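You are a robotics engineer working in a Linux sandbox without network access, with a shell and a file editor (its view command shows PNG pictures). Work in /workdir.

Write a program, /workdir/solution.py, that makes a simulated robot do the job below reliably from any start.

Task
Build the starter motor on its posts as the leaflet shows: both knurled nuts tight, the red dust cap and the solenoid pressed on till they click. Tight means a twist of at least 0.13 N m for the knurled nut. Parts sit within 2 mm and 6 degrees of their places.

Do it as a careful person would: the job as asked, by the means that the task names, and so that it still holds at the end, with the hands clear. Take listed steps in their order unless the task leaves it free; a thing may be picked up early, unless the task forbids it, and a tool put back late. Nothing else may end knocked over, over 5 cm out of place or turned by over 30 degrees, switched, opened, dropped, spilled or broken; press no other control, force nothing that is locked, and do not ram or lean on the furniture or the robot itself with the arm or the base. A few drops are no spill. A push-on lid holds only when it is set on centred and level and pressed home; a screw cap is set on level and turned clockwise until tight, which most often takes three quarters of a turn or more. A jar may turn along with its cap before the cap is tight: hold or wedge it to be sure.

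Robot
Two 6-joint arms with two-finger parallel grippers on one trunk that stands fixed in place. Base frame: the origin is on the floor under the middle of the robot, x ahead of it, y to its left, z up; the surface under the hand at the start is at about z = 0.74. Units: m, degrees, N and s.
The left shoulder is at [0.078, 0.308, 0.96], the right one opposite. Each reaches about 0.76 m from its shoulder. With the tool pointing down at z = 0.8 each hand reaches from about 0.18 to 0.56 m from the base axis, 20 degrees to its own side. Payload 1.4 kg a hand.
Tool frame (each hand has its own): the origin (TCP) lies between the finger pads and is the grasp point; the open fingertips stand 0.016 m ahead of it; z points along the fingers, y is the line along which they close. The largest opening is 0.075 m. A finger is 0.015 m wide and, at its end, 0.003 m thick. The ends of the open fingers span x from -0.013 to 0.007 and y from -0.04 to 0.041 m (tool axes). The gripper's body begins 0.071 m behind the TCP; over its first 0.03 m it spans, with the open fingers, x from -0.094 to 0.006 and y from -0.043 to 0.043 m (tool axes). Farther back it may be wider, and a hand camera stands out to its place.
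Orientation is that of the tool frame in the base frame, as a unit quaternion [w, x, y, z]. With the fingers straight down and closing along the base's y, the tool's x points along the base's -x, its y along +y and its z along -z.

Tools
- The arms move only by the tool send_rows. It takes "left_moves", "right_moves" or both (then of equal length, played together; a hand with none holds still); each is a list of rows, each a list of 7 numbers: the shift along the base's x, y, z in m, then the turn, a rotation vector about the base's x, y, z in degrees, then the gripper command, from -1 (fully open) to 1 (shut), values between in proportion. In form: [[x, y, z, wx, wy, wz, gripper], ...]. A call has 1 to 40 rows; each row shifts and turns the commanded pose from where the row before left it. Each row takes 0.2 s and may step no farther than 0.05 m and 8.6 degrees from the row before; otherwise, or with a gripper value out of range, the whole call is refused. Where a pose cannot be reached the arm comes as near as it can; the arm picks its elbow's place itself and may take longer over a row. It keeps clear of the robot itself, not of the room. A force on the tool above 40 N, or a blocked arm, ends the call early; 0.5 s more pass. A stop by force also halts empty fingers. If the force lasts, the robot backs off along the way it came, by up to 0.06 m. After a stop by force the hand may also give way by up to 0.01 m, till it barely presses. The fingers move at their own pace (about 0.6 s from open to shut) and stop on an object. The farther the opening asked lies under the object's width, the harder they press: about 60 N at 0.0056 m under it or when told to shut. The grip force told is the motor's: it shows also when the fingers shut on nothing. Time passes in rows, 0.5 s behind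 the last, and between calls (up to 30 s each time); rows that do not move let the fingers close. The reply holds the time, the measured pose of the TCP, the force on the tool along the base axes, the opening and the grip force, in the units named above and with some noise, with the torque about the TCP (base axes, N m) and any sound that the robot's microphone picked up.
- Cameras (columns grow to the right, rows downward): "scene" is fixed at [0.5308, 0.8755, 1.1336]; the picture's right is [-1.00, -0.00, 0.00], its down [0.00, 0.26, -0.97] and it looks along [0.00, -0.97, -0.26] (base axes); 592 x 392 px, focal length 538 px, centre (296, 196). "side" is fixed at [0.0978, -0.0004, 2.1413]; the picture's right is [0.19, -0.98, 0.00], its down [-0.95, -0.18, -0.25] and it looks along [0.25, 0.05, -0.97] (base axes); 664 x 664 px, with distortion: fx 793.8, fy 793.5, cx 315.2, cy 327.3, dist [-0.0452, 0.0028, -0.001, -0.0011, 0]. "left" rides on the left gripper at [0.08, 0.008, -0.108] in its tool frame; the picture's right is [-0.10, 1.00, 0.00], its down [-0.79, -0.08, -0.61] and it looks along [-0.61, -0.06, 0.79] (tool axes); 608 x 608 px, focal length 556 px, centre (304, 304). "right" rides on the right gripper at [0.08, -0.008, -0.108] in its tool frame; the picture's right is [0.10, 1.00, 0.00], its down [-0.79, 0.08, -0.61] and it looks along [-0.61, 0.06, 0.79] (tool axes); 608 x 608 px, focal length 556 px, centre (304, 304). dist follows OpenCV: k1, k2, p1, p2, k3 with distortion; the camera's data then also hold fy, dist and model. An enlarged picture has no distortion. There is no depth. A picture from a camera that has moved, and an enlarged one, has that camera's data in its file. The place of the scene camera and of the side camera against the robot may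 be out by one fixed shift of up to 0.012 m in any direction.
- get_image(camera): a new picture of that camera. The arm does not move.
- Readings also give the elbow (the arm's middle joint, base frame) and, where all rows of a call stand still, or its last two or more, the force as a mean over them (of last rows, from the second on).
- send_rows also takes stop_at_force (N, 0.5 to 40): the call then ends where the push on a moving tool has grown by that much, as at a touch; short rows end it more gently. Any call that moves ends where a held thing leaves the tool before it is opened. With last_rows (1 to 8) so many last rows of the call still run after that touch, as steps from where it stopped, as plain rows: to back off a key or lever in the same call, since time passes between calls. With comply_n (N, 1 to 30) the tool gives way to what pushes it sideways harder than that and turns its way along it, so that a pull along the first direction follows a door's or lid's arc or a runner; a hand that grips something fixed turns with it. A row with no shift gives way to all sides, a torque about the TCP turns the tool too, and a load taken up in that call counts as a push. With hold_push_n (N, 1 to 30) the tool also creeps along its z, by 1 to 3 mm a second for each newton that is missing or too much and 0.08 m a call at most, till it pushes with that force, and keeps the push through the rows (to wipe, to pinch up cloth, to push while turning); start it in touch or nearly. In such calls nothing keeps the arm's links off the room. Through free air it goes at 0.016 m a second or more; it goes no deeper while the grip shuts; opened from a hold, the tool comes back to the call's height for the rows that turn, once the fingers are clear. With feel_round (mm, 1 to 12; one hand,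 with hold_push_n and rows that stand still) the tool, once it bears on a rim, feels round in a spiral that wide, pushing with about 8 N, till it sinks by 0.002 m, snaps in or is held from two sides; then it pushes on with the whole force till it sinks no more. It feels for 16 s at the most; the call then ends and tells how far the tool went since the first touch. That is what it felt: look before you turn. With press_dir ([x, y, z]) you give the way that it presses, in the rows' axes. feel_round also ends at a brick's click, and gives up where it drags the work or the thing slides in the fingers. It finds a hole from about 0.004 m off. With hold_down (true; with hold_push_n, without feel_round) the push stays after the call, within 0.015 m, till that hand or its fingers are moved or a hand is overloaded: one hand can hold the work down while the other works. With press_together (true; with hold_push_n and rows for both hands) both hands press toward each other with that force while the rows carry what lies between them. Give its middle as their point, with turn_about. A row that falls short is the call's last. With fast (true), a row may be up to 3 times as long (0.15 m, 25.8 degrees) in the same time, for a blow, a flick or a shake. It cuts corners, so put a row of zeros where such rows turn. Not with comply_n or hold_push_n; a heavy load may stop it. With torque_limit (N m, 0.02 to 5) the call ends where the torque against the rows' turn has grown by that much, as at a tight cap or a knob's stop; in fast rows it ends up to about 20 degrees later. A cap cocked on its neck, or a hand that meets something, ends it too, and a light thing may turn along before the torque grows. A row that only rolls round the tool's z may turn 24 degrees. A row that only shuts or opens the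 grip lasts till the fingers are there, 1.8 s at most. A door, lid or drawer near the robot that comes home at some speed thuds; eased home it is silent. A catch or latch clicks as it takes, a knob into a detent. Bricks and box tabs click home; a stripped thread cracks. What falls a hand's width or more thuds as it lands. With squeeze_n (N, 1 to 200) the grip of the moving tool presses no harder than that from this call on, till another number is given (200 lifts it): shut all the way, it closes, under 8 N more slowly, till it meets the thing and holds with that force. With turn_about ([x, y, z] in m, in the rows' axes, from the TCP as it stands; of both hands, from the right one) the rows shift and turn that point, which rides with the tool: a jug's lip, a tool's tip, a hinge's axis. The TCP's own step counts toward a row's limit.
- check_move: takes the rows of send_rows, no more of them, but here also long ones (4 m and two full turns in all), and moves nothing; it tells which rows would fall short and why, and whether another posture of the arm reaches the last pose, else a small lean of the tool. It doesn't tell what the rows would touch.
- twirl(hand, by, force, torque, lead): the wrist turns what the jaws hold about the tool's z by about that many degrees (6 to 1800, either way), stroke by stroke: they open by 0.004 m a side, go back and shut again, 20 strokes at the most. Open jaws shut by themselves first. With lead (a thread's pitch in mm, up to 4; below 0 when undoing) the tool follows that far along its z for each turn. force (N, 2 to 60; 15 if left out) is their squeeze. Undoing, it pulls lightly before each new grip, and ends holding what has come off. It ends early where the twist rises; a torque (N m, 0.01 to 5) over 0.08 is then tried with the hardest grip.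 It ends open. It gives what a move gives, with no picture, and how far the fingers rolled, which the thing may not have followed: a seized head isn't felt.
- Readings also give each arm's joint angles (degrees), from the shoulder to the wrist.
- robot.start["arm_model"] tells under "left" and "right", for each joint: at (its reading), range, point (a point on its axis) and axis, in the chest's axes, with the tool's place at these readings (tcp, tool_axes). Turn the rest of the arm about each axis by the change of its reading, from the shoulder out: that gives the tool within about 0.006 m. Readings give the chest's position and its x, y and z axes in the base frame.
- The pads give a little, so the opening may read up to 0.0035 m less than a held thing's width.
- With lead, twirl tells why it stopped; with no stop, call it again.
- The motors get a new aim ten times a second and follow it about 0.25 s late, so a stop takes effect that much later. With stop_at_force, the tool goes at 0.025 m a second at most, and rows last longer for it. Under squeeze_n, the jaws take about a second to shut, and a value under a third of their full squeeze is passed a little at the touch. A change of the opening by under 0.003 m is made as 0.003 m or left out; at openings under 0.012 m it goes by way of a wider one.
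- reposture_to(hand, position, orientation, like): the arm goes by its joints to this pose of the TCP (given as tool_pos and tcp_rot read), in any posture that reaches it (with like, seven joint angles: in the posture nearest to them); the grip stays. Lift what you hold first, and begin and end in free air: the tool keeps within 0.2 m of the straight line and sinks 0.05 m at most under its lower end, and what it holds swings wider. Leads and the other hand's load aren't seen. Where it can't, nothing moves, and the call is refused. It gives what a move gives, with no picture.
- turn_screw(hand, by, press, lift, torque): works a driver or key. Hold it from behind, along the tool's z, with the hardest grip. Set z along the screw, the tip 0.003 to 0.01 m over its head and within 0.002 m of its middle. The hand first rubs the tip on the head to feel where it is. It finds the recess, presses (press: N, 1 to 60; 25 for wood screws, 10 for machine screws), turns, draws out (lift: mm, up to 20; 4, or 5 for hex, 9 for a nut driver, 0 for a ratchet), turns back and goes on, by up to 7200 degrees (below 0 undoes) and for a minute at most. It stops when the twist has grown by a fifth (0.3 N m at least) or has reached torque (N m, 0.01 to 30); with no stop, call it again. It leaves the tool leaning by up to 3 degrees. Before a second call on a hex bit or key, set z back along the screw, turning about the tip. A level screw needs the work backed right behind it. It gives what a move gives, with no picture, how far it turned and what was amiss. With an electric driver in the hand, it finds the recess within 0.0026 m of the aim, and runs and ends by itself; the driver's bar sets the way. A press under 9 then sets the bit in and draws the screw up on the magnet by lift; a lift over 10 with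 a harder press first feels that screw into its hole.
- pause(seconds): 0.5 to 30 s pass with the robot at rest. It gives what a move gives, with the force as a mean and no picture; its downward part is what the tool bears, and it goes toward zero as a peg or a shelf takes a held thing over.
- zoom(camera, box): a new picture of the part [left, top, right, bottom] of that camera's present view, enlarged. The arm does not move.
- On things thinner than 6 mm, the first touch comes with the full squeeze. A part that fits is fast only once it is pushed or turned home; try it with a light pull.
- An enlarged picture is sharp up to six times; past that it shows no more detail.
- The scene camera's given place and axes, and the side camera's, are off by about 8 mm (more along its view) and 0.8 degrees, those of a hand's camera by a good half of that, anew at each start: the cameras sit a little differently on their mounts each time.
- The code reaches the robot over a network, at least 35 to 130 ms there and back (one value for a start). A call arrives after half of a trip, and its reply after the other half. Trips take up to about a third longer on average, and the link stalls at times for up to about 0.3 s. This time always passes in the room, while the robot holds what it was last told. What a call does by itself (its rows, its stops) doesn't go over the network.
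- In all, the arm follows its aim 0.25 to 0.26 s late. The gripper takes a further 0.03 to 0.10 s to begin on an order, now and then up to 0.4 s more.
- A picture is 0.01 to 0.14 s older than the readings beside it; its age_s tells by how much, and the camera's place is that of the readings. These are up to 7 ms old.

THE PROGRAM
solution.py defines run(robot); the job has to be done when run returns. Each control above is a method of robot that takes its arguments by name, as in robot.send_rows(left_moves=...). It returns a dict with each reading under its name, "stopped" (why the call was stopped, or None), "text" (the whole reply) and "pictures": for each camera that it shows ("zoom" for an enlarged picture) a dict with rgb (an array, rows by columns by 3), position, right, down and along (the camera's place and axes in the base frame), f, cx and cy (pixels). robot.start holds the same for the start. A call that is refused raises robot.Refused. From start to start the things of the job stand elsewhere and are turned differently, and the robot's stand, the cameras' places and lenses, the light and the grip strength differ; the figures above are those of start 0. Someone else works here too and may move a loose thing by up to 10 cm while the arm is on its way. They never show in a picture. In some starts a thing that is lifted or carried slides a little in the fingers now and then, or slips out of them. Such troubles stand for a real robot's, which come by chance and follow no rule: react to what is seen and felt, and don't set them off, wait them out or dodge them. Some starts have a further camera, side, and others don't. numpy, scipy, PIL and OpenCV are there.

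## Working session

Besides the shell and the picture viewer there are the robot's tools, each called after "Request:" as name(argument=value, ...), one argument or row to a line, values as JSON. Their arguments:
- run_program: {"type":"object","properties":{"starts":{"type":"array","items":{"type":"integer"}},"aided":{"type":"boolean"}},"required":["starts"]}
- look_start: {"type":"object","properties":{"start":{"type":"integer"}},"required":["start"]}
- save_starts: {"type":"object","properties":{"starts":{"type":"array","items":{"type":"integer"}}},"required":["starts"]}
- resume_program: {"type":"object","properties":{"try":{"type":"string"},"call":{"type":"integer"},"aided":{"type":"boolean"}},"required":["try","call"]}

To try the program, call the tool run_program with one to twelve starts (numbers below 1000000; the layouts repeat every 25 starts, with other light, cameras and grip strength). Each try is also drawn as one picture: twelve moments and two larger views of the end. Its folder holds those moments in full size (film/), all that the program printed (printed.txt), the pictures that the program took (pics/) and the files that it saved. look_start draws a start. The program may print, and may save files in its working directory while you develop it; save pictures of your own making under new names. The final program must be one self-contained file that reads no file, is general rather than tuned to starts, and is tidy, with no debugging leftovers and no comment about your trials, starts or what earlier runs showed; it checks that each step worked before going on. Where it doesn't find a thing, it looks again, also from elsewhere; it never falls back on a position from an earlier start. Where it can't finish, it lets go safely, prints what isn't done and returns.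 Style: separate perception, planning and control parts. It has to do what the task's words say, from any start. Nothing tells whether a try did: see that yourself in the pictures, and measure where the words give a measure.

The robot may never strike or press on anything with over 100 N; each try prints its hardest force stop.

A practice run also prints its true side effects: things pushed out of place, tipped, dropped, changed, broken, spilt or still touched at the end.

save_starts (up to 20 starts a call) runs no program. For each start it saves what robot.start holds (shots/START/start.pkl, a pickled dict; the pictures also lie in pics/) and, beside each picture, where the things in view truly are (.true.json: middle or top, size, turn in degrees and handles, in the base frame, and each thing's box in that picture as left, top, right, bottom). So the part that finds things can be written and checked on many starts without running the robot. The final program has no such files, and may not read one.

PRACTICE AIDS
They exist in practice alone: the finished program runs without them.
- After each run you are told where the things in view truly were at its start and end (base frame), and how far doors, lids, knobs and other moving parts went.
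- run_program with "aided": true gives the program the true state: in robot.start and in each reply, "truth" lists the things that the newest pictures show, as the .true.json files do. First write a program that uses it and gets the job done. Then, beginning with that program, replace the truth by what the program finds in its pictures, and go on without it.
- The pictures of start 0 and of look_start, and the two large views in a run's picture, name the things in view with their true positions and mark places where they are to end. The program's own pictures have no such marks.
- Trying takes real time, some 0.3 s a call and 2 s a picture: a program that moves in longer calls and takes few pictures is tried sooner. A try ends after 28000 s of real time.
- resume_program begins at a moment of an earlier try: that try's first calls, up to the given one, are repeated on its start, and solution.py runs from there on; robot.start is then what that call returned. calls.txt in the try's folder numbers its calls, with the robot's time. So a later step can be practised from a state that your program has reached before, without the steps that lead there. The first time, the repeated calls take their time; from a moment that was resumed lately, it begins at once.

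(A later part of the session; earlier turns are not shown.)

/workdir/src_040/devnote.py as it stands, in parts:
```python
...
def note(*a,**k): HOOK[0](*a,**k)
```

```bash
cd /workdir && cat src/j_arms.py src/k_sight.py
```

```text
from f_calibration import *
from i_routes import *

FRICTION = np.array([0.16, 0.48, 0.36, 0.25, 0.28, 0.22])
STIFFNESS = np.radians([75, 70, 75, 10.5, 10.5, 10.5])
STEP_SCATTER = np.array([0.16, 0.10, 0.11, 0.10, 0.09, 0.08])
BLOCKING_STRAIN = np.array([1.3, 1.8, 2.0, 4.0, 3.5, 3.0])
JOINT_SETS = np.array(list(itertools.product((False, True), repeat=6))[1:])
SHOULDER_JOINT = np.eye(6)[1]


class Stuck(Exception):
    """Something that was tried did not work out."""


class Lost(Stuck):
    """A part has left the hand or the place where it was."""

    def __init__(self, kind, where, how):
        super().__init__(f"the {kind.name} {how}")
        self.kind, self.where = kind, where


def grip_value(opening):
    return float(np.clip(1 - 2 * opening / FULL_OPENING, -1, 1))


class Arm:
    """One arm: what it was told, what it reads, and what it holds.

    Each joint trails its aim by a bias and by its friction, on the side given by way. The orders sent lie beyond
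    the aims by what the joints give under a force: the load's weight, less any push. lash tells on which side of its
    play the first joint lies. fix takes the calibrated tool pose to the true one as last seen near here. exit lists
    the points through which the tool gets back into free air."""

    def __init__(self, hand, reply):
        self.hand, self.grip, self.load = hand, -1.0, None
        self.q = joint_reading(reply, hand)
        self.aim, self.told, self.way = self.q.copy(), self.q.copy(), np.zeros(6)
        self.bias, self.friction = np.zeros(6), FRICTION.copy()
        self.lash, self.fix, self.push, self.astray, self.exit = 0.0, np.eye(4), 0.0, False, []
        self.free_twists = []
        self.read(reply)

    def read(self, reply, passing=()):
        q = joint_reading(reply, self.hand)
        first = [self.q[0], *(p[0] for p in passing if abs(p[0] - q[0]) > 0.8), q[0]]
        for change in np.diff(first):
            self.lash = float(np.clip(self.lash + change * (abs(change) > 0.04) / USUAL_PLAY, -1, 1))
        self.q, self.width = q, reply[self.hand + "_width"]

    def hold(self, load):
        self.load, self.push, self.bias = load, 0.0, self.bias * (self.weight < 0.3)

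    @property
    def weight(self):
        return self.load.kind.grams * 9.81e-3 if self.load else 0.0

    @property
    def posture(self):
        return Posture(self.hand, self.q, self.lash)

    @property
    def strain(self):
        """By how many degrees each joint is held back from its aim, beyond what is usual."""
        return self.aim - self.q - self.bias - self.way * self.friction

    @property
    def blocked(self):
        return bool((np.abs(self.strain) > BLOCKING_STRAIN).any())

    def learn_trail(self, before):
        """Learns from how the joints have come to rest after a move through free air."""
        surprise = np.clip(self.strain, -0.8, 0.8) * (np.abs(self.q - before) > 0.15)
        self.bias = np.clip(self.bias + 0.3 * surprise, -1.5, 1.5)
        self.friction = np.clip(self.friction + 0.17 * surprise * self.way, 0.5 * FRICTION, 2.2 * FRICTION)

    def give(self, q, force):
        """By how many degrees the joints give way to a force on the middle of what the hand holds."""
        point = apply(arm_chain(self.hand, q)[0], self.load.middle if self.load else EZ * 0.012)
        return np.degrees(force @ jacobian(self.hand, q, point)[:3]) / STIFFNESS

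    def order_for(self, aim):
        return aim + self.give(aim, EZ * (self.weight - self.push))

    def slack_aim(self):
        """An aim that urges the joints on less, so that a jolt leaves the arm where it is."""
        way, self.way = self.way, np.zeros(6)
        return self.aim - way * 0.7 * FRICTION

    def aims_along(self, joints):
        """Aims that take the joints through some angles. Joints that needn't move keep their aims."""
        aim, anchor, aims = self.aim.copy(), self.q.copy(), []
        for q in joints:
            moved = np.abs(q - anchor) > 0.1
            self.way[moved], anchor[moved] = np.sign(q - anchor)[moved], q[moved]
            aim[moved] = (q + self.bias + self.way * self.friction)[moved]
            aims.append(aim.copy())
        return aims

    def aim_after(self, step):
        """The aim for a small step of some joints. A joint that goes on the same way is always urged further."""
        way = np.sign(step)
        change = self.q + step + self.bias + way * self.friction - self.aim
        change = way * np.maximum(way * change, np.maximum(0.6 * np.abs(step), 0.12))
        self.way = np.where(step != 0, way, self.way)
        return self.aim + change


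class Rig:
    """Moves the arms, in true coordinates."""

    def __init__(self, robot, calibration):
        self.robot, self.calibration, self.reply = robot, calibration, robot.start
        self.arms, self.heard = {hand: Arm(hand, robot.start) for hand in HANDS}, ""

    def tool(self, hand):
        arm = self.arms[hand]
        return arm.fix @ self.calibration.tool(arm.posture)

    def joints(self, hand):
        return self.arms[hand].q + self.calibration.offsets(hand, self.arms[hand].q)

    def readings_at(self, hand, joints, lash=0.0):
        return np.array([q - self.calibration.offsets(hand, q, lash) for q in joints])

    def bodies(self, hand):
        """A hand as shapes, with what it holds."""
        arm, tool = self.arms[hand], self.tool(hand)
        held = [(arm.load.kind.shape, tool @ arm.load.T)] if arm.load else []
        return gripper_bodies(tool, arm.width) + held

    def take_reply(self, reply, aims=None):
        self.reply = reply
        for hand, arm in self.arms.items():
            arm.read(reply, (aims or {}).get(hand, ()))

    def rebase(self, hand):
        arm = self.arms[hand]
        arm.told, arm.way, arm.push, arm.astray = arm.q.copy(), np.zeros(6), 0.0, True
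        arm.aim = arm.q - arm.give(arm.q, EZ * arm.weight)

    def resync(self, hand):
        """Gives an arm in free air its order anew, whole, after a move that fell short left that order in doubt."""
        arm = self.arms[hand]
        arm.aim, arm.way = arm.q.copy(), np.zeros(6)
        order = arm.order_for(arm.aim)
        tool = arm_chain(hand, order, AS_READ)[0]
        try:
            self.take_reply(self.robot.reposture_to(hand=hand, position=tool[:3, 3].tolist(), like=np.insert(order, 2, 0).tolist(),
                                                    orientation=np.roll(Rotation.from_matrix(tool[:3, :3]).as_quat(), 1).tolist()))
            arm.told, arm.bias, arm.astray = order, np.zeros(6), False
        except self.robot.Refused:
            arm.aim = arm.told - arm.give(arm.q, EZ * arm.weight)

    def play(self, aims, pace=1.0, rest=0, free=False, grip=None, **options):
        """Takes the arms through their lists of aims together.

        rest is the number of still rows after the move, and grip their grip; free says that nothing is touched."""
        before = {hand: self.arms[hand].q for hand in aims}
        rows = {}
        for hand, corners in aims.items():
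            arm = self.arms[hand]
            tools, orders = [arm_chain(hand, arm.told)[0]], [arm.order_for(aim) for aim in corners]
            for a, b in zip([arm.told, *orders], orders):
                tools += joint_steps(hand, a, b, 0.048 * pace, 8.4 * pace)[1]
            tools = inv(ARM_STANDS[hand]) @ np.array(tools)
            rows[hand] = [[*(b[:3, 3] - a[:3, 3]).tolist(), *np.degrees(rotvec(b[:3, :3] @ a[:3, :3].T)).tolist(), arm.grip]
                          for a, b in zip(tools, tools[1:])]
            arm.aim, arm.told = corners[-1], orders[-1]
        count = max(map(len, rows.values())) + rest
        for hand in rows:
            self.arms[hand].grip = self.arms[hand].grip if grip is None else grip
            rows[hand] += [[0.0] * 6 + [self.arms[hand].grip]] * (count - len(rows[hand]))
        for first in range(0, count, 40):
            try:
                reply = self.robot.send_rows(**{hand + "_moves": rows[hand][first:first + 40] for hand in rows}, **options)
            except self.robot.Refused as refusal:
                reply = {**self.reply, "stopped": str(refusal), "heard": ""}
            trouble = reply["stopped"] or ("out of reach" in reply["text"] and "a pose was out of reach")
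            self.heard += reply.get("heard") or ""
            self.take_reply(reply, aims if trouble or first + 40 >= count else None)
            for hand, arm in self.arms.items():
                lost = arm.load if arm.load and arm.width < max(0.35 * arm.load.width, arm.load.width - 9 * MM) else None
                if lost or (hand in aims and arm.load and "left the tool" in str(trouble)):
                    lost, arm.load = arm.load, None
                    self.rebase(hand)
                    raise Lost(lost.kind, apply(self.tool(hand), lost.middle), "has left the hand")
            if trouble:
                for hand in aims:
                    self.rebase(hand)
                note("stopped", text=[line for line in reply["text"].split("\n") if "stopped" in line or "out of reach" in line])
                raise Stuck("a move was cut short")
        for hand in aims if free else ():
            if not self.arms[hand].blocked:
                self.arms[hand].learn_trail(before[hand])

    def travel(self, paths, pace=1.0):
        """Follows paths of true joint angles through free air."""
        for hand in paths:
            self.arms[hand].fix, self.arms[hand].exit = np.eye(4), []
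            if self.arms[hand].astray:
                self.resync(hand)
        self.play({hand: self.arms[hand].aims_along(self.readings_at(hand, path)) for hand, path in paths.items()}, pace, rest=2, free=True)

    def motor_angles(self, hand, tools):
        """The readings at which the tool is at some true poses."""
        arm = self.arms[hand]
        joints = solve_joints(hand, inv(arm.fix) @ np.array(tools))[0]
        lash = np.clip(arm.lash + (joints[-1, 0] - self.joints(hand)[0]) / USUAL_PLAY, -1, 1)
        return np.clip(self.readings_at(hand, joints, lash), JOINT_LOW - 1, JOINT_HIGH + 1)

    def follow(self, hand, tools, **options):
        self.play({hand: self.arms[hand].aims_along(self.motor_angles(hand, tools))}, **options)

    def go_straight(self, hand, goal, stride=0.02, **options):
        """Moves the tool along a line, by a stride a row."""
        start = self.tool(hand)
        distance, angle = gap(start, goal)
        shares = np.linspace(0, 1, int(max(distance / stride, angle / 6)) + 2)[1:]
        self.follow(hand, [blend(start, goal, s) for s in shares], **options)

    def step_joints(self, hand, step, **options):
        self.play({hand: [self.arms[hand].aim_after(step)]}, **options)

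    def miss(self, hand, goal, point, tolerances):
        """How far a point of the tool is from where a goal pose has it, and the tool's turn, in tolerances."""
        tool = self.tool(hand)
        return motion_between(tool, goal, apply(tool, point)) / in_metres(tolerances)

    def is_within(self, hand, goal, point, tolerances):
        x, y, z, *turns = self.miss(hand, goal, point, tolerances)
        return max(math.hypot(x, y), abs(z), np.linalg.norm(turns)) < 1

    def settle(self, hand, goal, point, tolerances, tries=5):
        """Brings the tool to a pose within tolerances (mm and degrees, base axes), moving as few joints as it can."""
        for _ in range(tries):
            if self.is_within(hand, goal, point, tolerances):
                return True
            arm = self.arms[hand]
            rates = jacobian(hand, self.joints(hand), apply(self.calibration.tool(arm.posture), point))
            step = surest_step(rates / in_metres(tolerances)[:, None], self.miss(hand, goal, point, tolerances), arm.way)
            self.step_joints(hand, step, rest=1 + int(np.abs(step).max() > 0.6), free=True)
            if arm.blocked:
                note("blocked", strain=arm.strain)
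                raise Stuck("the hand has met something")
        return self.is_within(hand, goal, point, tolerances)

    def set_opening(self, hand, opening):
        self.arms[hand].grip = grip_value(opening)
        self.play({hand: [self.arms[hand].aim]})

    def let_go(self, hand, opening):
        arm = self.arms[hand]
        arm.hold(None)
        arm.grip = grip_value(opening)
        self.play({hand: [arm.slack_aim()]}, rest=1)

    def shut(self, hand, squeeze):
        self.play({hand: [self.arms[hand].slack_aim()]}, rest=1, grip=1.0, squeeze_n=squeeze)


def in_metres(tolerances):
    return np.r_[np.array(tolerances[:3]) * MM, np.radians(tolerances[3:])]


def surest_step(rates, miss, way):
    """The step of the joints that is likeliest to end near the goal, given how each joint that moves will scatter."""
    options = []
    for joints in JOINT_SETS:
        used, step = rates[:, joints], np.zeros(6)
        step[joints] = np.linalg.solve(used.T @ used + 0.3 * np.eye(joints.sum()), used.T @ miss)
        scatter = rates * joints * (STEP_SCATTER + 0.04 * (step * way <= 0) + 0.04 * np.abs(step))
        spread, left = scatter @ scatter.T + 0.25 * np.eye(6), miss - rates @ step
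        if np.abs(step[joints]).min() > 0.06 or joints.all():
            options.append((left @ np.linalg.solve(spread, left) + np.linalg.slogdet(spread)[1], step))
    return min(options, key=lambda option: option[0])[1]
from j_arms import *


def other(hand):
    return HANDS[1 - HANDS.index(hand)]


def is_seated(kind, T, seat):
    x, y, z, *_ = motion_between(seat, T, seat[:3, 3]) / MM
    return math.hypot(x, y) < 2.3 and z < 1.7 and angle_between(T[:3, 2], EZ) < 4.5


def fit_part(kind, start, views, prior, occluders, slack, pivot=None, expected=None, most=600):
    """Fits a part that is seen from near by. A planet is fitted tooth for tooth, however it is turned."""
    fit = fit_pose(kind.shape, start, views, prior, occluders, slack, pivot, expected, most)
    if kind is not PLANET:
        return fit
    pivot, expected = kind.shape.middle if pivot is None else pivot, start if expected is None else expected
    return max((fit_pose(TOOTHED_PLANET, T @ spin, views, prior, occluders, 1.0, apply(inv(spin), pivot), expected @ spin)
                for T in (fit.T, start) for spin in spins(np.arange(3) * TOOTH_PITCH / 3)), key=lambda fit: fit.score)


class Sight:
    """Takes pictures with the hands' cameras and measures in them."""

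    def __init__(self, robot, rig, calibration, world):
        self.robot, self.rig, self.calibration, self.world = robot, rig, calibration, world
        self.lenses, self.balances = {hand: view_of(robot.start["pictures"][hand]) for hand in HANDS}, {}

    def would_show(self, hand, tool, width, thing):
        """The share of a loose part that a hand's camera would see from a pose."""
        lens = self.lenses[hand]
        view = View(lens.rgb, lens.f, lens.centre, tool @ self.calibration.mount(hand))
        points = apply(thing.T, thing.kind.shape.skin[::len(thing.kind.shape.skin) // 60 + 1])
        occluders = self.world.bodies(without=thing) + gripper_bodies(tool, width)
        return (view.shows(view.project(points), 25) & ~hidden(view.eye, points, occluders)).mean()

    def picture(self, hand, around=None, radius=0.0):
        """A view from a hand's camera, enlarged to a radius round a point where that gains much."""
        camera = self.calibration.camera(self.rig.arms[hand].posture)
        lens, picture = self.lenses[hand], None
        if around is not None:
            whole = View(lens.rgb, lens.f, lens.centre, camera)
            half = max(radius / whole.pixel_size(around), lens.size.min() / 8)
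            if half < 0.36 * lens.size.min():
                middle = np.clip(whole.project(around), half, lens.size - half)
                picture = self.robot.zoom(camera=hand, box=np.r_[middle - half, middle + half].tolist())["pictures"]["zoom"]
        if picture is None:
            picture = self.robot.get_image(camera=hand)["pictures"][hand]
        view = view_of(picture, self.calibration.camera(self.rig.arms[hand].posture))
        view.posture, view.balance = self.rig.arms[hand].posture, self.balances.get(hand)
        view.doubt_point = view.eye + view.camera[:3, 2] * 0.15 if around is None else around
        view.doubt = self.calibration.doubt(view.posture, view.doubt_point)
        view.hands = self.hands(hand)
        return view

    def hands(self, hand):
        """The hands as far as they can hide things from the camera of one of them."""
        return [body for side in (hand, other(hand)) for body in self.rig.bodies(side)[:3]] + [(CAMERA_BODY, self.rig.tool(other(hand)))]

    def loads(self):
        return [body for hand in HANDS for body in self.rig.bodies(hand)[3:]]

    def learn_fingers(self, hand, view):
        camera = self.calibration.mount(hand)
        fit = fit_fingers(View(view.rgb, view.f, view.centre, camera), self.rig.arms[hand].width,
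                          1 + 2.5 * self.calibration.mount_spread(hand))
        return fit.score > 0.7 and self.calibration.learn_mount(hand, camera, fit)

    def search_housing(self, view):
        """Finds the housing in a view though it may be far from where it is expected."""
        bench, starts = self.calibration.bench(), []
        middle = apply(bench, HOUSING.middle)
        reach = min(6 + 3 * math.sqrt(self.calibration.doubt(view.posture, middle).diagonal()[:3].max()) / MM, 80)
        for roll, scale in itertools.product((-5, -2.5, 0, 2.5, 5), (0.9, 0.95, 1, 1.05, 1.1)) if reach > 15 else [(0, 1)]:
            T = shifted(turned_about(bench, turn(middle - view.eye, roll), middle), (middle - view.eye) * (scale - 1))
            merit, shift = slide_search(HOUSING, T, view, reach, grain=1.5, most=200)
            starts.append((merit, swung(T, view, shift, apply(T, HOUSING.middle))))
        starts.sort(key=lambda start: -start[0])
        fit = max((fit_pose(HOUSING, T, [view], stiffness(30, 6), slack=5) for _, T in starts[:3]), key=lambda fit: fit.score)
        return fit_pose(HOUSING, fit.T, [view], stiffness(30, 6), slack=1, most=1200)

    def learn_housing(self, view):
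        """Calibrates with a view of the bare housing. Tells whether it showed the housing well."""
        self.place(view, sure=True)
        if len(seen_edges(HOUSING, self.calibration.bench(), view)[0]) < 250:
            return False
        fit = self.search_housing(view)
        note("housing", hand=view.posture.hand, fit=fit, moved=motion_between(self.calibration.bench(), fit.T, fit.point))
        return fit.score > 0.55 and fit.count > 250 and self.calibration.learn_bench(view, fit)

    def learn_board(self, view):
        """Calibrates with the edges of the board that a view shows: first those of its colour, then all."""
        self.place(view, sure=True)
        bench = self.calibration.bench()
        occluders = [(HOUSING, bench)]
        points = seen_edges(BOARD_TOP, bench, view, occluders)[0]
        if len(points) < 25:
            return False
        blue = cv2.resize(paint_map(view, "board") // 2 + 60, tuple(view.size.tolist()))
        coloured = View(np.dstack([blue] * 3), view.f, view.centre, view.camera)
        coloured.hands = view.hands
        fit = fit_pose(BOARD_TOP, bench, [coloured], stiffness(10, 1.5), occluders, 9, points.mean(0), finest=2)
        fit = fit_pose(BOARD_TOP, fit.T, [view], stiffness(30, 6), occluders, 1.5, points.mean(0))
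        note("board", hand=view.posture.hand, fit=fit, moved=motion_between(bench, fit.T, fit.point))
        return fit.score > 0.6 and self.calibration.learn_bench(view, fit)

    def place(self, view, sure=False):
        """Gives a view, taken with the hand open, the pose that the calibration now makes of its posture."""
        view.camera = self.calibration.camera(view.posture)
        view.doubt_point = view.eye + view.camera[:3, 2] * 0.3
        view.doubt = np.zeros((6, 6)) if sure else self.calibration.doubt(view.posture, view.doubt_point)
        view.hands = gripper_bodies(self.calibration.tool(view.posture), FULL_OPENING) + view.hands[3:]

    def anchor(self, view, without=None):
        """Corrects a view's pose, and with it its hand's, by where it shows the motor. Tells whether it could."""
        world, shape, arm = self.world, self.world.motor_shape(without), self.rig.arms[view.posture.hand]
        doubt, view.doubt = view.doubt, np.zeros((6, 6))
        pivot = apply(inv(world.bench), view.doubt_point)
        occluders = self.loads() + [thing.body for thing in world.loose] + world.fixtures
        occluders += [(thing.kind.shape, world.bench @ thing.T) for thing in world.built
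                      if thing.kind in LOOSELY_SEATED or thing is without]
        expected = inv(arm.fix) @ world.bench
        _, shift = slide_search(shape, expected, view, 5, occluders, grain=0.5, most=400)
        start = swung(expected, view, shift, view.doubt_point)
        fit = fit_pose(shape, start, [view], np.linalg.inv(4 * doubt), occluders, 1.5, pivot, world.bench, most=1200)
        view.anchored = fit.score > 0.52 and fit.count > 80
        view.doubt = fit.covariance(view.doubt_point) if view.anchored else doubt
        if view.anchored:
            arm.fix = world.bench @ inv(fit.T)
        view.camera, view.hands = arm.fix @ view.camera, self.hands(view.posture.hand)
        view.anchor_score = fit.score
        return view.anchored

    def follow_motor(self, view):
        """Looks for the motor farther afield, in case the board has slid. Tells whether it was found."""
        world, shape, starts = self.world, self.world.motor_shape(), []
        for yaw in range(-12, 13, 3):
            T = world.bench @ pose(turn(EZ, yaw))
            merit, shift = slide_search(shape, T, view, 45, self.loads(), grain=1.0, most=300)
            starts.append((merit, slid(T, view, shift, view.doubt_point, level=True)))
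        starts.sort(key=lambda start: -start[0])
        fit = max((fit_pose(shape, T, [view], stiffness((10, 10, 0.1), (0.05, 0.05, 4)), self.loads(), 4) for _, T in starts[:3]),
                  key=lambda fit: fit.score)
        note("motor", [view], [(shape, fit.seen_at)], fit=fit, moved=motion_between(world.bench, fit.T, world.bench[:3, 3]))
        found = fit.score > max(0.5, view.anchor_score + 0.15) and fit.count > 150
        if found:
            world.slide_board(pose(turn(EZ, yaw_of(fit.T[:3, 0])), [*fit.T[:2, 3], world.bench[2, 3]]))
        return found

    def motor_views(self, hands, point, without=None):
        """Views of a point of the motor, placed by the motor itself, less a part whose place is in doubt."""
        views = [self.picture(hand, point, 0.07) for hand in hands]
        if not any([self.anchor(view, without) for view in views]) and any(self.follow_motor(view) for view in views[::-1]):
            for view in views:
                self.anchor(view, without)
        return views

    def measure_load(self, hand, views, steady):
        """Measures how a part lies in the hand. Unless it has been steady since the last look, it may have slid far."""
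        load, tool = self.rig.arms[hand].load, self.rig.tool(hand)
        kind, expected, pads = load.kind, tool @ load.T, apply(tool, EZ * 10 * MM)
        occluders = self.world.motor()
        prior = stiffness((2, 0.7, 2), (1.5, 4, 2.5), tool[:3, :3])

        def fit(start):
            return fit_part(kind, start, views, prior, occluders, 2.0, apply(inv(start), pads), most=900)

        def merit(found):
            return found.score - 0.004 * angle_between(found.T[:3, 2], expected[:3, 2]) - 4 * gap(found.T, expected)[0]

        best = fit(expected)
        if not steady or best.score < load.score - 0.1:
            shifts = np.array([(x, 0, z) for x in range(-12, 13, 2) for z in range(-10, 19, 2)]) @ tool[:3, :3].T * MM
            poses = poses_near(expected, pads, shifts, [turn(tool[:3, 1], a) for a in range(-24, 25, 4)])
            for start in likeliest_poses(kind.shape, poses, views, occluders, 1.2):
                if gap(start, best.T)[0] > 2 * MM or angle_between(start[:3, 2], best.T[:3, 2]) > 3:
                    best = max(best, fit(start), key=lambda found: merit(found) + 0.03 * (found is best))
        return best

    def measure_seated(self, kind, seat, views):
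        """Measures a part that should be on its seat but may have stuck above it, have tipped or have turned."""
        occluders = self.loads() + self.world.motor()
        middle = apply(seat, kind.shape.middle)

        def fit(start):
            return fit_part(kind, start, views, stiffness((1, 1, 2), (2.5, 2.5, 8)), occluders, 1.5)

        def merit(found):
            return found.score * min(found.count / 60, 1) - 8 * gap(found.T, seat)[0] - 0.003 * angle_between(found.T[:3, 2], EZ)

        starts = [shifted(seat, EZ * up * MM) for up in (0, 3, 6, 10)]
        starts += [seat @ pose(turn(EZ, a)) for a in range(-45, 61, 15) if a and kind in (CARRIER, BRUSH_PLATE)]
        best = max(map(fit, starts), key=merit)
        if best.score < 0.62 or gap(best.T, seat)[0] > 1.5 * MM:
            shifts = np.array(list(itertools.product(range(-6, 7, 2), range(-6, 7, 2), range(0, 15, 2)))) * MM
            turns = [np.eye(3)] + [turn(heading(a), tilt) for tilt in (7, 14) for a in range(0, 360, 45)]
            poses = poses_near(shifted(seat, EZ * 4 * MM), middle + EZ * 4 * MM, shifts - EZ * 4 * MM, turns)
            best = max(best, *map(fit, likeliest_poses(kind.shape, poses, views, occluders, 1.2)), key=merit)
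        return best

    def measure_nut(self, nut, views):
        """Measures how high a nut is on its stud. It may have gone down since it was last seen."""
        T, occluders = self.world.bench @ nut.T, self.world.motor(without=nut)
        return max((fit_pose(NUT.shape, shifted(T, -EZ * down * MM), views, stiffness((0.3, 0.3, 2), 1), occluders, 1.0)
                    for down in (0, 1.5, 3, 4.5, 6)), key=lambda fit: fit.score)

    def measure_built(self, thing, views):
        """Measures anew a part of the motor that has play, where the views show it."""
        occluders = self.loads() + self.world.motor(without=thing)
        prior = stiffness(0.3, (0.3, 0.3, 4) if thing.kind is CARRIER else (1.5, 1.5, 4))
        fit = fit_pose(thing.kind.shape, self.world.bench @ thing.T, views, prior, occluders, 1.2, EZ * 10 * MM, most=900)
        if fit.score > 0.45 and fit.count > 40:
            thing.T = inv(self.world.bench) @ fit.T
        return fit

    def measure_thing(self, thing, view, reach):
        """Measures a loose part that may be off by reach (mm), as it lies on the ground."""
        shape = thing.kind.shape
        occluders = self.loads() + self.world.bodies(without=thing)
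        _, shift = slide_search(shape, thing.T, view, reach, occluders, grain=0.5, most=300)
        start = swung(thing.T, view, shift, thing.middle)
        prior = stiffness((4, 4, 0.7), (3, 3, 6))
        return fit_part(thing.kind, start, [view], prior, occluders, 2.5, expected=thing.T, most=900)
```

```bash
cd /workdir && sed -n 1,162p src/d_parts.py | cut -c1-200; cat dev/devjob.py; cat dev/stub.py; cat src/devnote.py
```

```text
from c_solids import *
from collections import namedtuple

TABLE_HEIGHT, BOARD_THICKNESS = 0.74, 12 * MM
BOARD_HALF, BOARD_MIDDLE = np.array([0.15, 0.275]), np.array([24.7, -14.85, -0.8]) * MM
STUD, SEAT, PIN_CIRCLE = 38.0, -58.0, 13.7
FULL_OPENING = 75 * MM
FINGER_SECTIONS = np.array([(16, 5.4, -5.45, 2.7), (5.5, 5.6, -14.9, 4.35), (-14.5, 7.4, -28.9, 6.55),
                            (-36, 7.4, -51.4, 15.6), (-51.5, 7.4, -77.4, 22), (-71, 7.4, -96, 25)])


def finger_shape(side):
    """A finger in the tool frame, its pad at y = 0. Each section gives z, front x, back x and thickness."""
    outlines = [[(front, 0, z), (front, side * thick, z), (back, side * thick, z), (back, 0, z)]
                for z, front, back, thick in FINGER_SECTIONS]
    return Shape([Block(a, b, "black") for a, b in zip(outlines, outlines[1:])])


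FINGERS = {side: finger_shape(side) for side in (-1, 1)}
GRIPPER_BODY = Shape([box(-95, 7, -46, 46, -91, -67, "black"), box(-93, -73, -16, 16, -112, -91, "black"),
                      Tube(29, -195, -91, "black", at=(-44, 0))])
CAMERA_BODY = Shape([box(-20, 76, -12, 12, -131, -119, "black"),
                     Block(*([(x, y, z) for x, z in ((89, -105), (104, -120), (85, -139), (70, -124))]
                             for y in (-22, 22)), "black")])


def gripper_bodies(tool, width):
    return [(FINGERS[side], tool @ pose(p=EY * side * width / 2)) for side in (-1, 1)] + [(GRIPPER_BODY, tool)]


def housing_shape():
    """The housing on its posts. Its frame is the bench frame: z up from the board along the motor's axis."""
    slot, seat_slot, seat = (-90, 27), (90, 45), (0, SEAT)
    solids = [Tube(32, 53, 63, "steel", 26.25, (0.4, 0.5, 0, 1.2), notch=slot),
              Tube(32, 43, 53, "steel", 19.75, (0.5, 0.4), notch=slot),
              Tube(26.25, 43, 54, "steel", 18.55, (0, 0, 0, 1.2), notch=slot),
              Tube(22.4, 7.6, 43, "steel", 18.55, (1,)), Tube(18.55, 7.6, 11, "steel", 5.5),
              Tube(23, 54, 63, "steel", 11.35, (0.4, 0.4, 0, 1.2), at=seat, notch=seat_slot),
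              Tube(23, 43, 54, "steel", 5.6, (0.5, 0.4), at=seat, notch=seat_slot),
              Tube(9.9, -0.8, 43, "black", at=(0, -64))]
    for k in (-1, 1):
        post = (k * 53, 0)
        solids += [Tube(2.9, 54, 170, "steel", bevels=(0, 1), at=(k * STUD, 0)), Tube(9.9, -0.8, 43, "black", at=post),
                   Tube(10.95, 43, 54, "steel", 5.4, (0.4, 0.4), at=post),
                   Tube(5, 43, 56, "steel", bevels=(0, 1), at=post),
                   box(k * 30, k * 46, -9.05, 9.05, 43, 54, "steel"), box(k * 6.6, k * 15.5, -41, -28, 43, 62.7, "steel")]
    return Shape(solids, slot=SLOT)


SLOT = box(-6.55, 6.55, -56, -16, 45, 63.5, "steel")
HOUSING = housing_shape()
BOARD_TOP = Shape([box(-150, 150, -275, 275, -1.2, -1, "board").placed(pose(p=BOARD_MIDDLE))])

# A place to grip: its width and extent along the part's axis (mm), where its middle lies in the tool's x and y
# (mm), and the turns about the part's axis at which it exists (None: all round).
Hold = namedtuple("Hold", "width z0 z1 at turns", defaults=((0, 0), None))


class Kind:
    """A kind of part. period is the turn after which it looks the same (0: any); flips: the same upside down."""

    def __init__(self, name, solids, holds, grams, period=0, flips=False, squeeze=40, stands=True, lying_tilt=90):
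        self.name, self.shape, self.holds = name, Shape(solids), holds
        self.grams, self.period, self.flips, self.squeeze = grams, period, flips, squeeze
        self.stands, self.lying_tilt = stands, lying_tilt
        self.height = self.shape.skin[:, 2].max()


def fork_solids():
    solids = [box(-12, 31.5, -4, 4, 0, 4.3, "white"), box(-0.25, 7.3, -6.1, 6.1, 4.3, 16, "white"),
              prism([(-11.8, 8.2), (-11.8, -8.2), (-15.7, -3.65), (-15.7, 3.65)], 0, 4.3, "white")]
    for k in (-1, 1):
        solids += [prism([(-31.5, k * 15.1), (-19.5, k * 15.1), (-22.7, k * 11.6), (-31.5, k * 11.6)], 0, 4.3, "white"),
                   prism([(-19.5, k * 15.1), (-11.8, k * 8.2), (-15.7, k * 3.65), (-22.7, k * 11.6)], 0, 4.3, "white")]
    return solids


def walls(width, z0, z1, radius):
    return [Hold(width, z0, z1, (0, k * radius)) for k in (-1, 1)]


QUARTERS, THIRDS = (0, 90, 180, 270), (0, 120, 240)
PINION = Kind("pinion drive", [Tube(13, 0, 14, "dark", 5.3, rough=1.2), Tube(18, 14, 34, "brass", 5.3, (0.4, 0.4)),
                               Tube(11, 34, 42, "dark", 5.25, (0, 0.3, 0, 1.5))],
              [Hold(22, 34, 42), Hold(36, 14, 34)], 180)
FORK = Kind("shift fork", fork_solids(),
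            [Hold(7.55, 4.3, 16, (0, -3.5), (90,)), Hold(7.55, 4.3, 16, (0, 3.5), (270,)),
             Hold(12.2, 4.3, 16, (3.5, 0), (0,)), Hold(12.2, 4.3, 16, (-3.5, 0), (180,))], 5, period=360,
            lying_tilt=0)
RING = Kind("ring gear", [Tube(26, 0, 3.2, "blue", 5.3, (1.2, 0, 0, 1.5)), Tube(26, 3.2, 20, "blue", 22.2, (0, 0.4, 0, 1)),
                          Tube(22.2, 3.2, 16, "blue", 21.4, rough=0.5)], [Hold(52, 1.5, 20), *walls(3.8, 5, 20, 24.1)], 55)
CARRIER = Kind("planet carrier", [Tube(5, 0, 56, "steel", bevels=(1,)), Tube(18.7, 56, 59, "steel", bevels=(0.3, 0.3))]
               + [Tube(2.2, 59, 67, "steel", bevels=(0, 0.6), at=heading(a)[:2] * PIN_CIRCLE) for a in THIRDS],
               [Hold(37.4, 56, 59), Hold(10, 1, 56)], 50, period=120, stands=False, lying_tilt=76)
PLANET = Kind("planet gear", [Tube(8.5, 0, 8, "dark", 2.68, rough=0.4)], [Hold(16, 0, 8)], 10, flips=True, squeeze=25)
TOOTH_PITCH = 24
TOOTHED_PLANET = Shape([Tube(7.03, 0, 8.1, "dark", 2.69)] + [Tooth((6.88, 1.05), (8.49, 0.4), 8.1, a, "dark") for a in range(0, 360, TOOTH_PITCH)])
COVER = Kind("gear cover plate", [Tube(22, 0, 3, "brass", 5.5, (1,)), Tube(26, 3, 5, "brass", 5.5, (0.3, 0.3)),
                                  Tube(10, 5, 13, "brass", 5.5, (0, 0.3, 0, 1.5))], [Hold(20, 5, 13)], 80,
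             lying_tilt=0)
ARMATURE = Kind("armature", [Tube(5.3, 0, 9, "dark", rough=0.5), Tube(5, 9, 24.5, "steel"),
                             Tube(18.7, 24.5, 32, "copper", rough=0.5), Tube(21.2, 32, 64, "dark", rough=0.4),
                             Tube(18.7, 64, 71, "copper", rough=0.5), Tube(12.3, 71, 87, "copper", rough=0.3),
                             Tube(4, 87, 102, "steel", bevels=(0, 1.2))],
                [Hold(24.6, 71, 87), Hold(42.4, 32, 64), Hold(8, 87, 101)], 480, squeeze=60, stands=False)
LABEL = Label(30.1, 31.3, 51.6, 180, 50)
FRAME = Kind("field frame", [Tube(30, 0, 80, "black", 26.36, (0.4, 0.4, 1.2, 1.2)),
                             Tube(26.36, 14, 66, "black", 22.2, (0, 0, 1.2, 1.2)), LABEL],
             [Hold(60, 0, 80), *walls(3.64, 66, 80, 28.2)], 460, period=360, squeeze=60)
BRUSH_PLATE = Kind("brush plate", [Tube(26, 0, 3, "brown", 13.2, (1,)), Tube(30, 3, 5.3, "brown", 13.2, (0.3, 0.3))]
                   + [box(14.6, 23.6, -5, 5, 5.3, 14, "gold", yaw=a) for a in QUARTERS]
                   + [box(12.8, 14.6, -3.7, 3.7, 7.5, 13, "black", yaw=a) for a in QUARTERS],
                   [Hold(47.2, 5.3, 14, turns=QUARTERS), Hold(60, 3, 5.3)], 30, period=90, lying_tilt=0)
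BRACKET = Kind("end bracket", [Tube(30, 0, 10, "steel", 26.5, (0.4, 0.3)), Tube(30, 10, 14, "steel", 4.26, (0.3, 0.4)),
                               Tube(10, 14, 24, "steel", 4.26, (0, 0.4))]
               + [Tube(8, 7, 14, "steel", 3.4, (0.3, 0.3), at=(k * STUD, 0), notch=(90 + 90 * k, 40)) for k in (-1, 1)]
               + [box(k * 28, k * 33, -6.5, 6.5, 7, 14, "steel") for k in (-1, 1)],
               [Hold(20, 14, 24), Hold(60, 0, 14)], 90, period=180, lying_tilt=0)
CAP = Kind("dust cap", [Tube(13, 0, 9.5, "red", 10, (0.3, 0.2)), Tube(13, 9.5, 12, "red", 0, (0.2, 1))],
           [Hold(26, 0, 11)], 5, squeeze=20)
NUT = Kind("knurled nut", [Tube(6.8, 0, 1.2, "gold", 3.3, (0, 0, 1.1)), Tube(8.85, 1.2, 12, "gold", 3.2, rough=0.25)],
           [Hold(18, 1, 12)], 15, squeeze=25)
PLUNGER = Kind("solenoid plunger", [Tube(11, 0, 34, "steel", bevels=(0.5, 1.3)), Tube(4, 34, 45, "steel", bevels=(0, 1.2))],
               [Hold(22, 0, 33), Hold(8, 34, 44)], 60)
SPRING = Kind("return spring", [Tube(6.2, 0, 20.6, "dark", 5, rough=0.3)], [Hold(12.6, 0, 20.6)], 5, flips=True, squeeze=15)
SOLENOID = Kind("solenoid", [Tube(21, 0, 48, "brass", 11.3, (0.4, 0.4, 2)), Tube(20, 48, 62, "black", 0, (0, 1.8))]
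                + [prism([heading(a)[:2] * 6.8 + (k * 10, 0) for a in range(0, 360, 60)], 62, 65.5, "copper") for k in (-1, 1)]
                + [Tube(3.3, 65.5, 73, "copper", at=(k * 10, 0)) for k in (-1, 1)], [Hold(42, 0, 48)], 300, period=180, squeeze=60)
HOLDERS = Shape([Tube(13.7, -0.8, top, "white", 5.5, (0, 0.5, 0, 0.8), at=at) for at, top in (((133.2, -80.3), 40.7), ((124.5, 120.1), 20.7))])
LEAFLET = Shape([Block(*([(x + dx, y, z) for x, y, z in ((0, -210, 2), (0, 210, 2), (149, 210, 259), (149, -210, 259))]
                         for dx in (4, 0)), "white")])
KINDS = (PINION, FORK, RING, CARRIER, PLANET, COVER, ARMATURE, FRAME, BRUSH_PLATE, BRACKET, CAP, NUT, PLUNGER, SPRING,
         SOLENOID)

# A tight spot on a part's way down: the height of its foot there, the height on the part that meets the spot, the
# play (all mm), and whether the spot belongs to the step's base rather than to the housing.
Gate = namedtuple("Gate", "height lead play on_base", defaults=(False,))
# A step of the leaflet. seat: x, y, z (mm) and turn of the part in the bench frame. slide: how far above its seat
# the part is guided well enough to be let go. base: an earlier part, with play of its own, that this one goes onto.
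# tilts: how the tool may lean against the part's axis.
ANY_TILT = -180, 180
Step = namedtuple("Step", "kind seat gates slide base tilts", defaults=(None, ANY_TILT))
STEPS = [Step(PINION, (0, 0, 11, 0), [Gate(40, 14, 1.7)], 22),
         Step(FORK, (0, -27.3, 46, -90), [Gate(58.7, 4, 0.9)], 8),
         Step(RING, (0, 0, 54, 0), [Gate(63, 0, 2.0)], 4),
         Step(CARRIER, (0, 0, 3, 0), [Gate(57.2, 0, 2.2)], 36),
         *[Step(PLANET, (*heading(a)[:2] * PIN_CIRCLE, 62, 0), [Gate(74, 0, 1.5, True), Gate(70, 0, 0.9, True)], 10, CARRIER,
                (-45, -10)) for a in THIRDS],
         Step(COVER, (0, 0, 71, 0), [Gate(74, 0, 1.8)], 0),
         Step(ARMATURE, (0, 0, 62, 0), [Gate(84, 0, 1.6)], 0),
         Step(FRAME, (0, 0, 63, 0), [Gate(170, 0, 4), Gate(112, 14, 2.2, True), Gate(76, 0, 1.5)], 4, ARMATURE),
         Step(BRUSH_PLATE, (0, 0, 140, 45), [Gate(170, 0, 4), Gate(149, 0, 1.0, True)], 0, ARMATURE),
         Step(BRACKET, (0, 0, 145, 0), [Gate(163, 7, 1.3)], 4),
         Step(CAP, (0, 0, 160, 0), [Gate(169, 0, 1.0)], 0),
         *[Step(NUT, (k * STUD, 0, 159, 0), [Gate(170, 0, 1.2)], 0) for k in (1, -1)],
         Step(PLUNGER, (0, SEAT, 54, 0), [Gate(63, 0, 1.7)], 3),
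         Step(SPRING, (0, SEAT, 88.7, 0), [Gate(99.7, 0, 1.9, True)], 4, PLUNGER),
         Step(SOLENOID, (0, SEAT, 63, 0), [Gate(110, 0, 4, True), Gate(88, 0, 2.5, True)], 0, PLUNGER)]


def seat_pose(step):
    return pose(turn(EZ, step.seat[3]), np.array(step.seat[:3]) * MM)
"""The job with notes and overlay pictures, for practice runs."""
import sys,os,time,pickle,traceback
for p in ('src','dev','tools'): sys.path.insert(0,'/workdir/'+p)
from p_job import *
import devnote
from montage import montage
np.set_printoptions(precision=2,suppress=True,linewidth=200)
LOG=open('notes.txt','w')
def devlog(*w): print(*w,file=LOG,flush=True)
def draw(v,items,occ):
    im=(255*(v.rgb[:,:,::-1]/255.)**.75).astype(np.uint8).copy()
    for (sh,T),col in zip(items,((0,255,0),(255,0,255),(0,255,255))):
        P=seen_edges(sh,T,v,occ+[b for b in items if b[0] is not sh],most=1500)[0]
        for u in v.project(apply(T,P)): cv2.circle(im,(int((u[0]-.5)*16),int((u[1]-.5)*16)),10,col,-1,cv2.LINE_AA,4)
    return im
class DevJob(Job):
    count=0
    def __init__(self,robot):
        super().__init__(robot); devnote.HOOK[0]=self.note
    def note(self,tag,views=(),shapes=(),**kw):
        self.count+=1; out=[]
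        for k,x in kw.items():
            if k=='fit': out.append('score %s n %s'%(x.scores,x.counts.astype(int)))
            elif k in('moved','miss','sd'): out.append('%s %s'%(k,np.r_[x[:3]/MM,np.degrees(x[3:])]))
            else: out.append('%s %s'%(k,x))
        devlog('%3d %.1f'%(self.count,self.rig.reply['t']),tag,*out)
        if views:
            os.makedirs('n',exist_ok=True)
            ims=[draw(v,[(sh,Ts[i]) for sh,Ts in shapes],[]) for i,v in enumerate(views)]
            cv2.imwrite('n/%03d_%s.jpg'%(self.count,tag.replace(' ','_')),np.hstack(ims),[1,88])
            dump(self,'n/%03d.pkl'%self.count,views=list(views),shapes=[Ts for _,Ts in shapes])
BYNAME={k.name:k for k in KINDS}; BYNAME['starter armature']=ARMATURE
import copyreg
def kind_named(n): return BYNAME[n]
copyreg.pickle(Kind,lambda k:(kind_named,(k.name,)))
def unpack_view(d,jpg):
    v=View.__new__(View); v.__dict__=d; v.rgb=cv2.imdecode(jpg,1); v.paint_maps={}; v.hands=[]; v.__dict__.setdefault('balance',None); return v
copyreg.pickle(View,lambda v:(unpack_view,({k:x for k,x in v.__dict__.items() if k not in('rgb','store','paint_maps','hands')},cv2.imencode('.jpg',np.ascontiguousarray(v.rgb),[1,96,cv2.IMWRITE_JPEG_SAMPLING_FACTOR,cv2.IMWRITE_JPEG_SAMPLING_FACTOR_444])[1])))
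def dump(job,name,**more):
    w=job.world; sh=w._shape; w._shape=(-1,None)
    pickle.dump(dict(world=w,arms=job.rig.arms,cal=job.calibration.__dict__,lenses={h:View(np.zeros((8,8,3),np.uint8),v.f,v.centre,v.camera) for h,v in job.sight.lenses.items()},reply={k:v for k,v in job.rig.reply.items() if k!='pictures'},count=job.count,
        balances=job.sight.balances,table=job.scout.table,last_seen=job.last_seen,nuts_tight=job.nuts_tight,**more),open(name,'wb')); w._shape=sh
def restore(name,robot=None):
    d=pickle.load(open(name,'rb')); job=DevJob.__new__(DevJob); job.robot=robot; job.count=d['count']
    for v in d['lenses'].values(): v.rgb=np.zeros((608,608,3),np.uint8); v.size=np.array([608,608])
    job.calibration=Calibration.__new__(Calibration); job.calibration.__dict__=d['cal']; job.calibration.adopt(job.calibration.state)
    job.rig=Rig.__new__(Rig); job.rig.__dict__.update(robot=robot,calibration=job.calibration,reply=d['reply'],arms=d['arms'],heard='')
    job.world=d['world']; job.sight=Sight.__new__(Sight); job.sight.__dict__.update(robot=robot,rig=job.rig,calibration=job.calibration,lenses=d['lenses'],world=job.world,balances=d.get('balances',{}))
    job.mover=Mover(job.rig,job.calibration,job.world); devnote.HOOK[0]=job.note; job.scout=Scout(job); job.scout.table=d.get('table'); job.last_seen=d.get('last_seen',{}); job.nuts_tight=d.get('nuts_tight',False)
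    for k,x in World(np.eye(4)).__dict__.items(): job.world.__dict__.setdefault(k,x)
    for v in d.get('views',()): v.hands=job.sight.hands(v.posture.hand)
    job.saved=d; return job
class Counting:
    """wraps the robot, counts calls"""
    def __init__(s,robot,n=0): s._r=robot; s.start=robot.start; s.Refused=robot.Refused; s.n=n; s.real=0; s.log=[]; s.job=None
    def __getattr__(s,k):
        f=getattr(s._r,k)
        def g(**kw):
            t=time.time(); r=f(**kw); s.n+=1; s.real+=time.time()-t; s.last=r
            s.log.append(dict(n=s.n,real=time.time()-t,call=k,kw=kw,reply={a:b for a,b in r.items() if a not in('pictures','truth')},postures=s.job and {h:a.posture for h,a in s.job.rig.arms.items()},aims=s.job and {h:(a.aim.copy(),a.way.copy()) for h,a in s.job.rig.arms.items()}))
            return r
        return g
def drive(robot,state=None,last=18,patch=None):
    """state: None (from the start) or a pkl to restore"""
    import resource
    t0=time.time(); robot=Counting(robot)
    if state:
        job=restore(state,robot); robot.n=job.saved['call']; job.rig.take_reply(robot.start)
        for h in HANDS: job.rig.resync(h)
    else: job=DevJob(robot)
    robot.job=job
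    def stamp(tag):
        dump(job,f'{tag}.pkl',call=robot.n); devlog('STEP',tag,'call',robot.n,'t %.0f real %.0f in calls %.0f cpu %.0f MB %d'%(job.rig.reply['t'],time.time()-t0,robot.real,time.process_time(),resource.getrusage(0).ru_maxrss//1000))
    class Enough(Exception): pass
    def build(step):
        i=len(job.world.built); stamp(f's{i}')
        if i>=last: raise Enough
        Job.build(job,step)
    def tighten(): stamp('nuts'); Job.tighten(job)
    def find(kinds,area):
        V=job.scout.views; before=list(job.world.loose); ok=Scout.find(job.scout,kinds,area); loose=job.world.loose; job.world.loose=before
        dump(job,'find%03d.pkl'%job.count,views=V,kinds=kinds,area=area); job.world.loose=loose
        devlog('FOUND',', '.join('%s %.2f %s t%.0f'%(t.kind.name,t.score,(t.middle/MM).round().astype(int),angle_between(t.T[:3,2],EZ)) for t in loose if t not in before)); return ok
    job.build,job.tighten,job.scout.find=build,tighten,find
    try:
        if patch: patch(job)
        try:
            if not state: job.prepare()
            job.assemble(); devlog('DONE')
        except Stuck as trouble: devlog('GAVE UP',trouble,job.left_to_do()[:1]); dump(job,'crash.pkl',call=robot.n)
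        job.stand_clear()
    except Enough: pass
    except Exception:
        devlog('CRASH',traceback.format_exc()); dump(job,'crash.pkl',call=robot.n)
    stamp('end'); pickle.dump(robot.log,open('log.pkl','wb'))
import glob,json
def views_of_run(run,cal):
    """all hand-camera pictures of a run (not resumed) with poses by a calibration"""
    d='/workdir/runs/'+run; L=pickle.load(open(d+'/log.pkl','rb')); files=[f for f in sorted(glob.glob(d+'/pics/*.png')) if '/000_' not in f]; out=[]; last=None
    for e in L:
        if e['call'] in('get_image','zoom'):
            f=files.pop(0); j=json.load(open(f[:-4]+'.json')); h=e['kw']['camera']
            if h not in HANDS: continue
            p=e.get('postures',{}).get(h) or Posture(h,joint_reading(last,h),0)
            v=View(cv2.imread(f)[:,:,::-1].copy(),j['f'],(j['cx'],j['cy']),cal.camera(p)); v.posture=p; v.width=last[h+'_width']; v.file=f; out.append(v)
        elif 'left_width' in e['reply']: last=e['reply']
    return out
import sys
sys.path.insert(0, '/workdir/dev')
from devjob import drive
def run(robot):
    drive(robot)
HOOK=[lambda *a,**k:None]
def note(*a,**k): HOOK[0](*a,**k)
```

```bash
cd /workdir && diff src/h_grasps.py src_040/h_grasps.py; cp src_040/h_grasps.py src/h_grasps.py; grep -n "hold.z1 - 2" src/h_grasps.py; head -12 src/a_geometry.py; grep -n "^from\|^import" src/*.py | grep -v a_geometry; grep -c "note(" src/*.py
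```

```text
5,6d4
< # What it costs to take a planet down to some heights above its seat. The fingers can't always follow it into the ring.
< PLANET_LIFTS = {10 * MM: 0.9, 6 * MM: 0.0, 4 * MM: -0.6}
40c38
<         aims += itertools.product([0], range(-45, -9, 5), [-4.8], [0], [hold.z1 - 2.3])
---
>         aims += itertools.product([0], range(-45, -9, 5), [-4.8], [0], [hold.z1 - 2.5])
168,169c166
<         lifts = np.unique(np.linspace(0, step.slide if step else 0, 8).round())
<         self.lifts = {lift * MM: 1.2 * lift / max(lifts[-1], 15) for lift in lifts[::-1]}
---
>         self.lifts = np.unique(np.linspace(0, step.slide if step else 0, 8).round()) * MM
171c168
<             self.lifts = PLANET_LIFTS
---
>             self.lifts = self.lifts[-1:]
224,225c221,222
<         for count, (lift, margin) in enumerate(itertools.product(self.lifts, margins)):
<             live = np.array([count == 0 or k in best for k in rows])
---
>         for lift, margin in itertools.product(self.lifts[::-1], margins):
>             live = np.array([(lift, margin) == (self.lifts[-1], margins[0]) or k in best for k in rows])
229c226
<                 cost = least / max(space, 1e-4) * 1.5 + self.lifts[lift] + 0.1 * (margin == margins[0])
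---
>                 cost = least / max(space, 1e-4) * 1.5 + 1.2 * lift / max(self.lifts[-1], 15 * MM) + 0.1 * (margin == margins[0])
38:        aims += itertools.product([0], range(-45, -9, 5), [-4.8], [0], [hold.z1 - 2.5])
import copy
import functools
import itertools
import math

import cv2
import numpy as np
from scipy.spatial.transform import Rotation

from devnote import note

MM = 1e-3
src/c_solids.py:2:from scipy.spatial import ConvexHull
src/d_parts.py:1:from c_solids import *
src/d_parts.py:2:from collections import namedtuple
src/e_fitting.py:1:from d_parts import *
src/ee_colours.py:1:from e_fitting import *
src/f_calibration.py:1:from ee_colours import *
src/f_calibration.py:2:from b_kinematics import *
src/g_world.py:1:from b_kinematics import *
src/g_world.py:2:from d_parts import *
src/h_grasps.py:1:from g_world import *
src/i_routes.py:1:from h_grasps import *
src/j_arms.py:1:from f_calibration import *
src/j_arms.py:2:from i_routes import *
src/k_sight.py:1:from j_arms import *
src/l_survey.py:1:from k_sight import *
src/m_mover.py:1:from l_survey import *
src/mm_scout.py:1:from m_mover import *
src/n_handling.py:1:from mm_scout import *
src/o_insertion.py:1:from n_handling import *
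src/p_job.py:1:from o_insertion import *
src/a_geometry.py:0
src/b_kinematics.py:0
src/c_solids.py:0
src/d_parts.py:0
src/devnote.py:1
src/e_fitting.py:0
src/ee_colours.py:0
src/f_calibration.py:0
src/g_world.py:0
src/h_grasps.py:0
src/i_routes.py:0
src/j_arms.py:2
src/k_sight.py:3
src/l_survey.py:1
src/m_mover.py:0
src/mm_scout.py:1
src/n_handling.py:5
src/o_insertion.py:10
src/p_job.py:3
```

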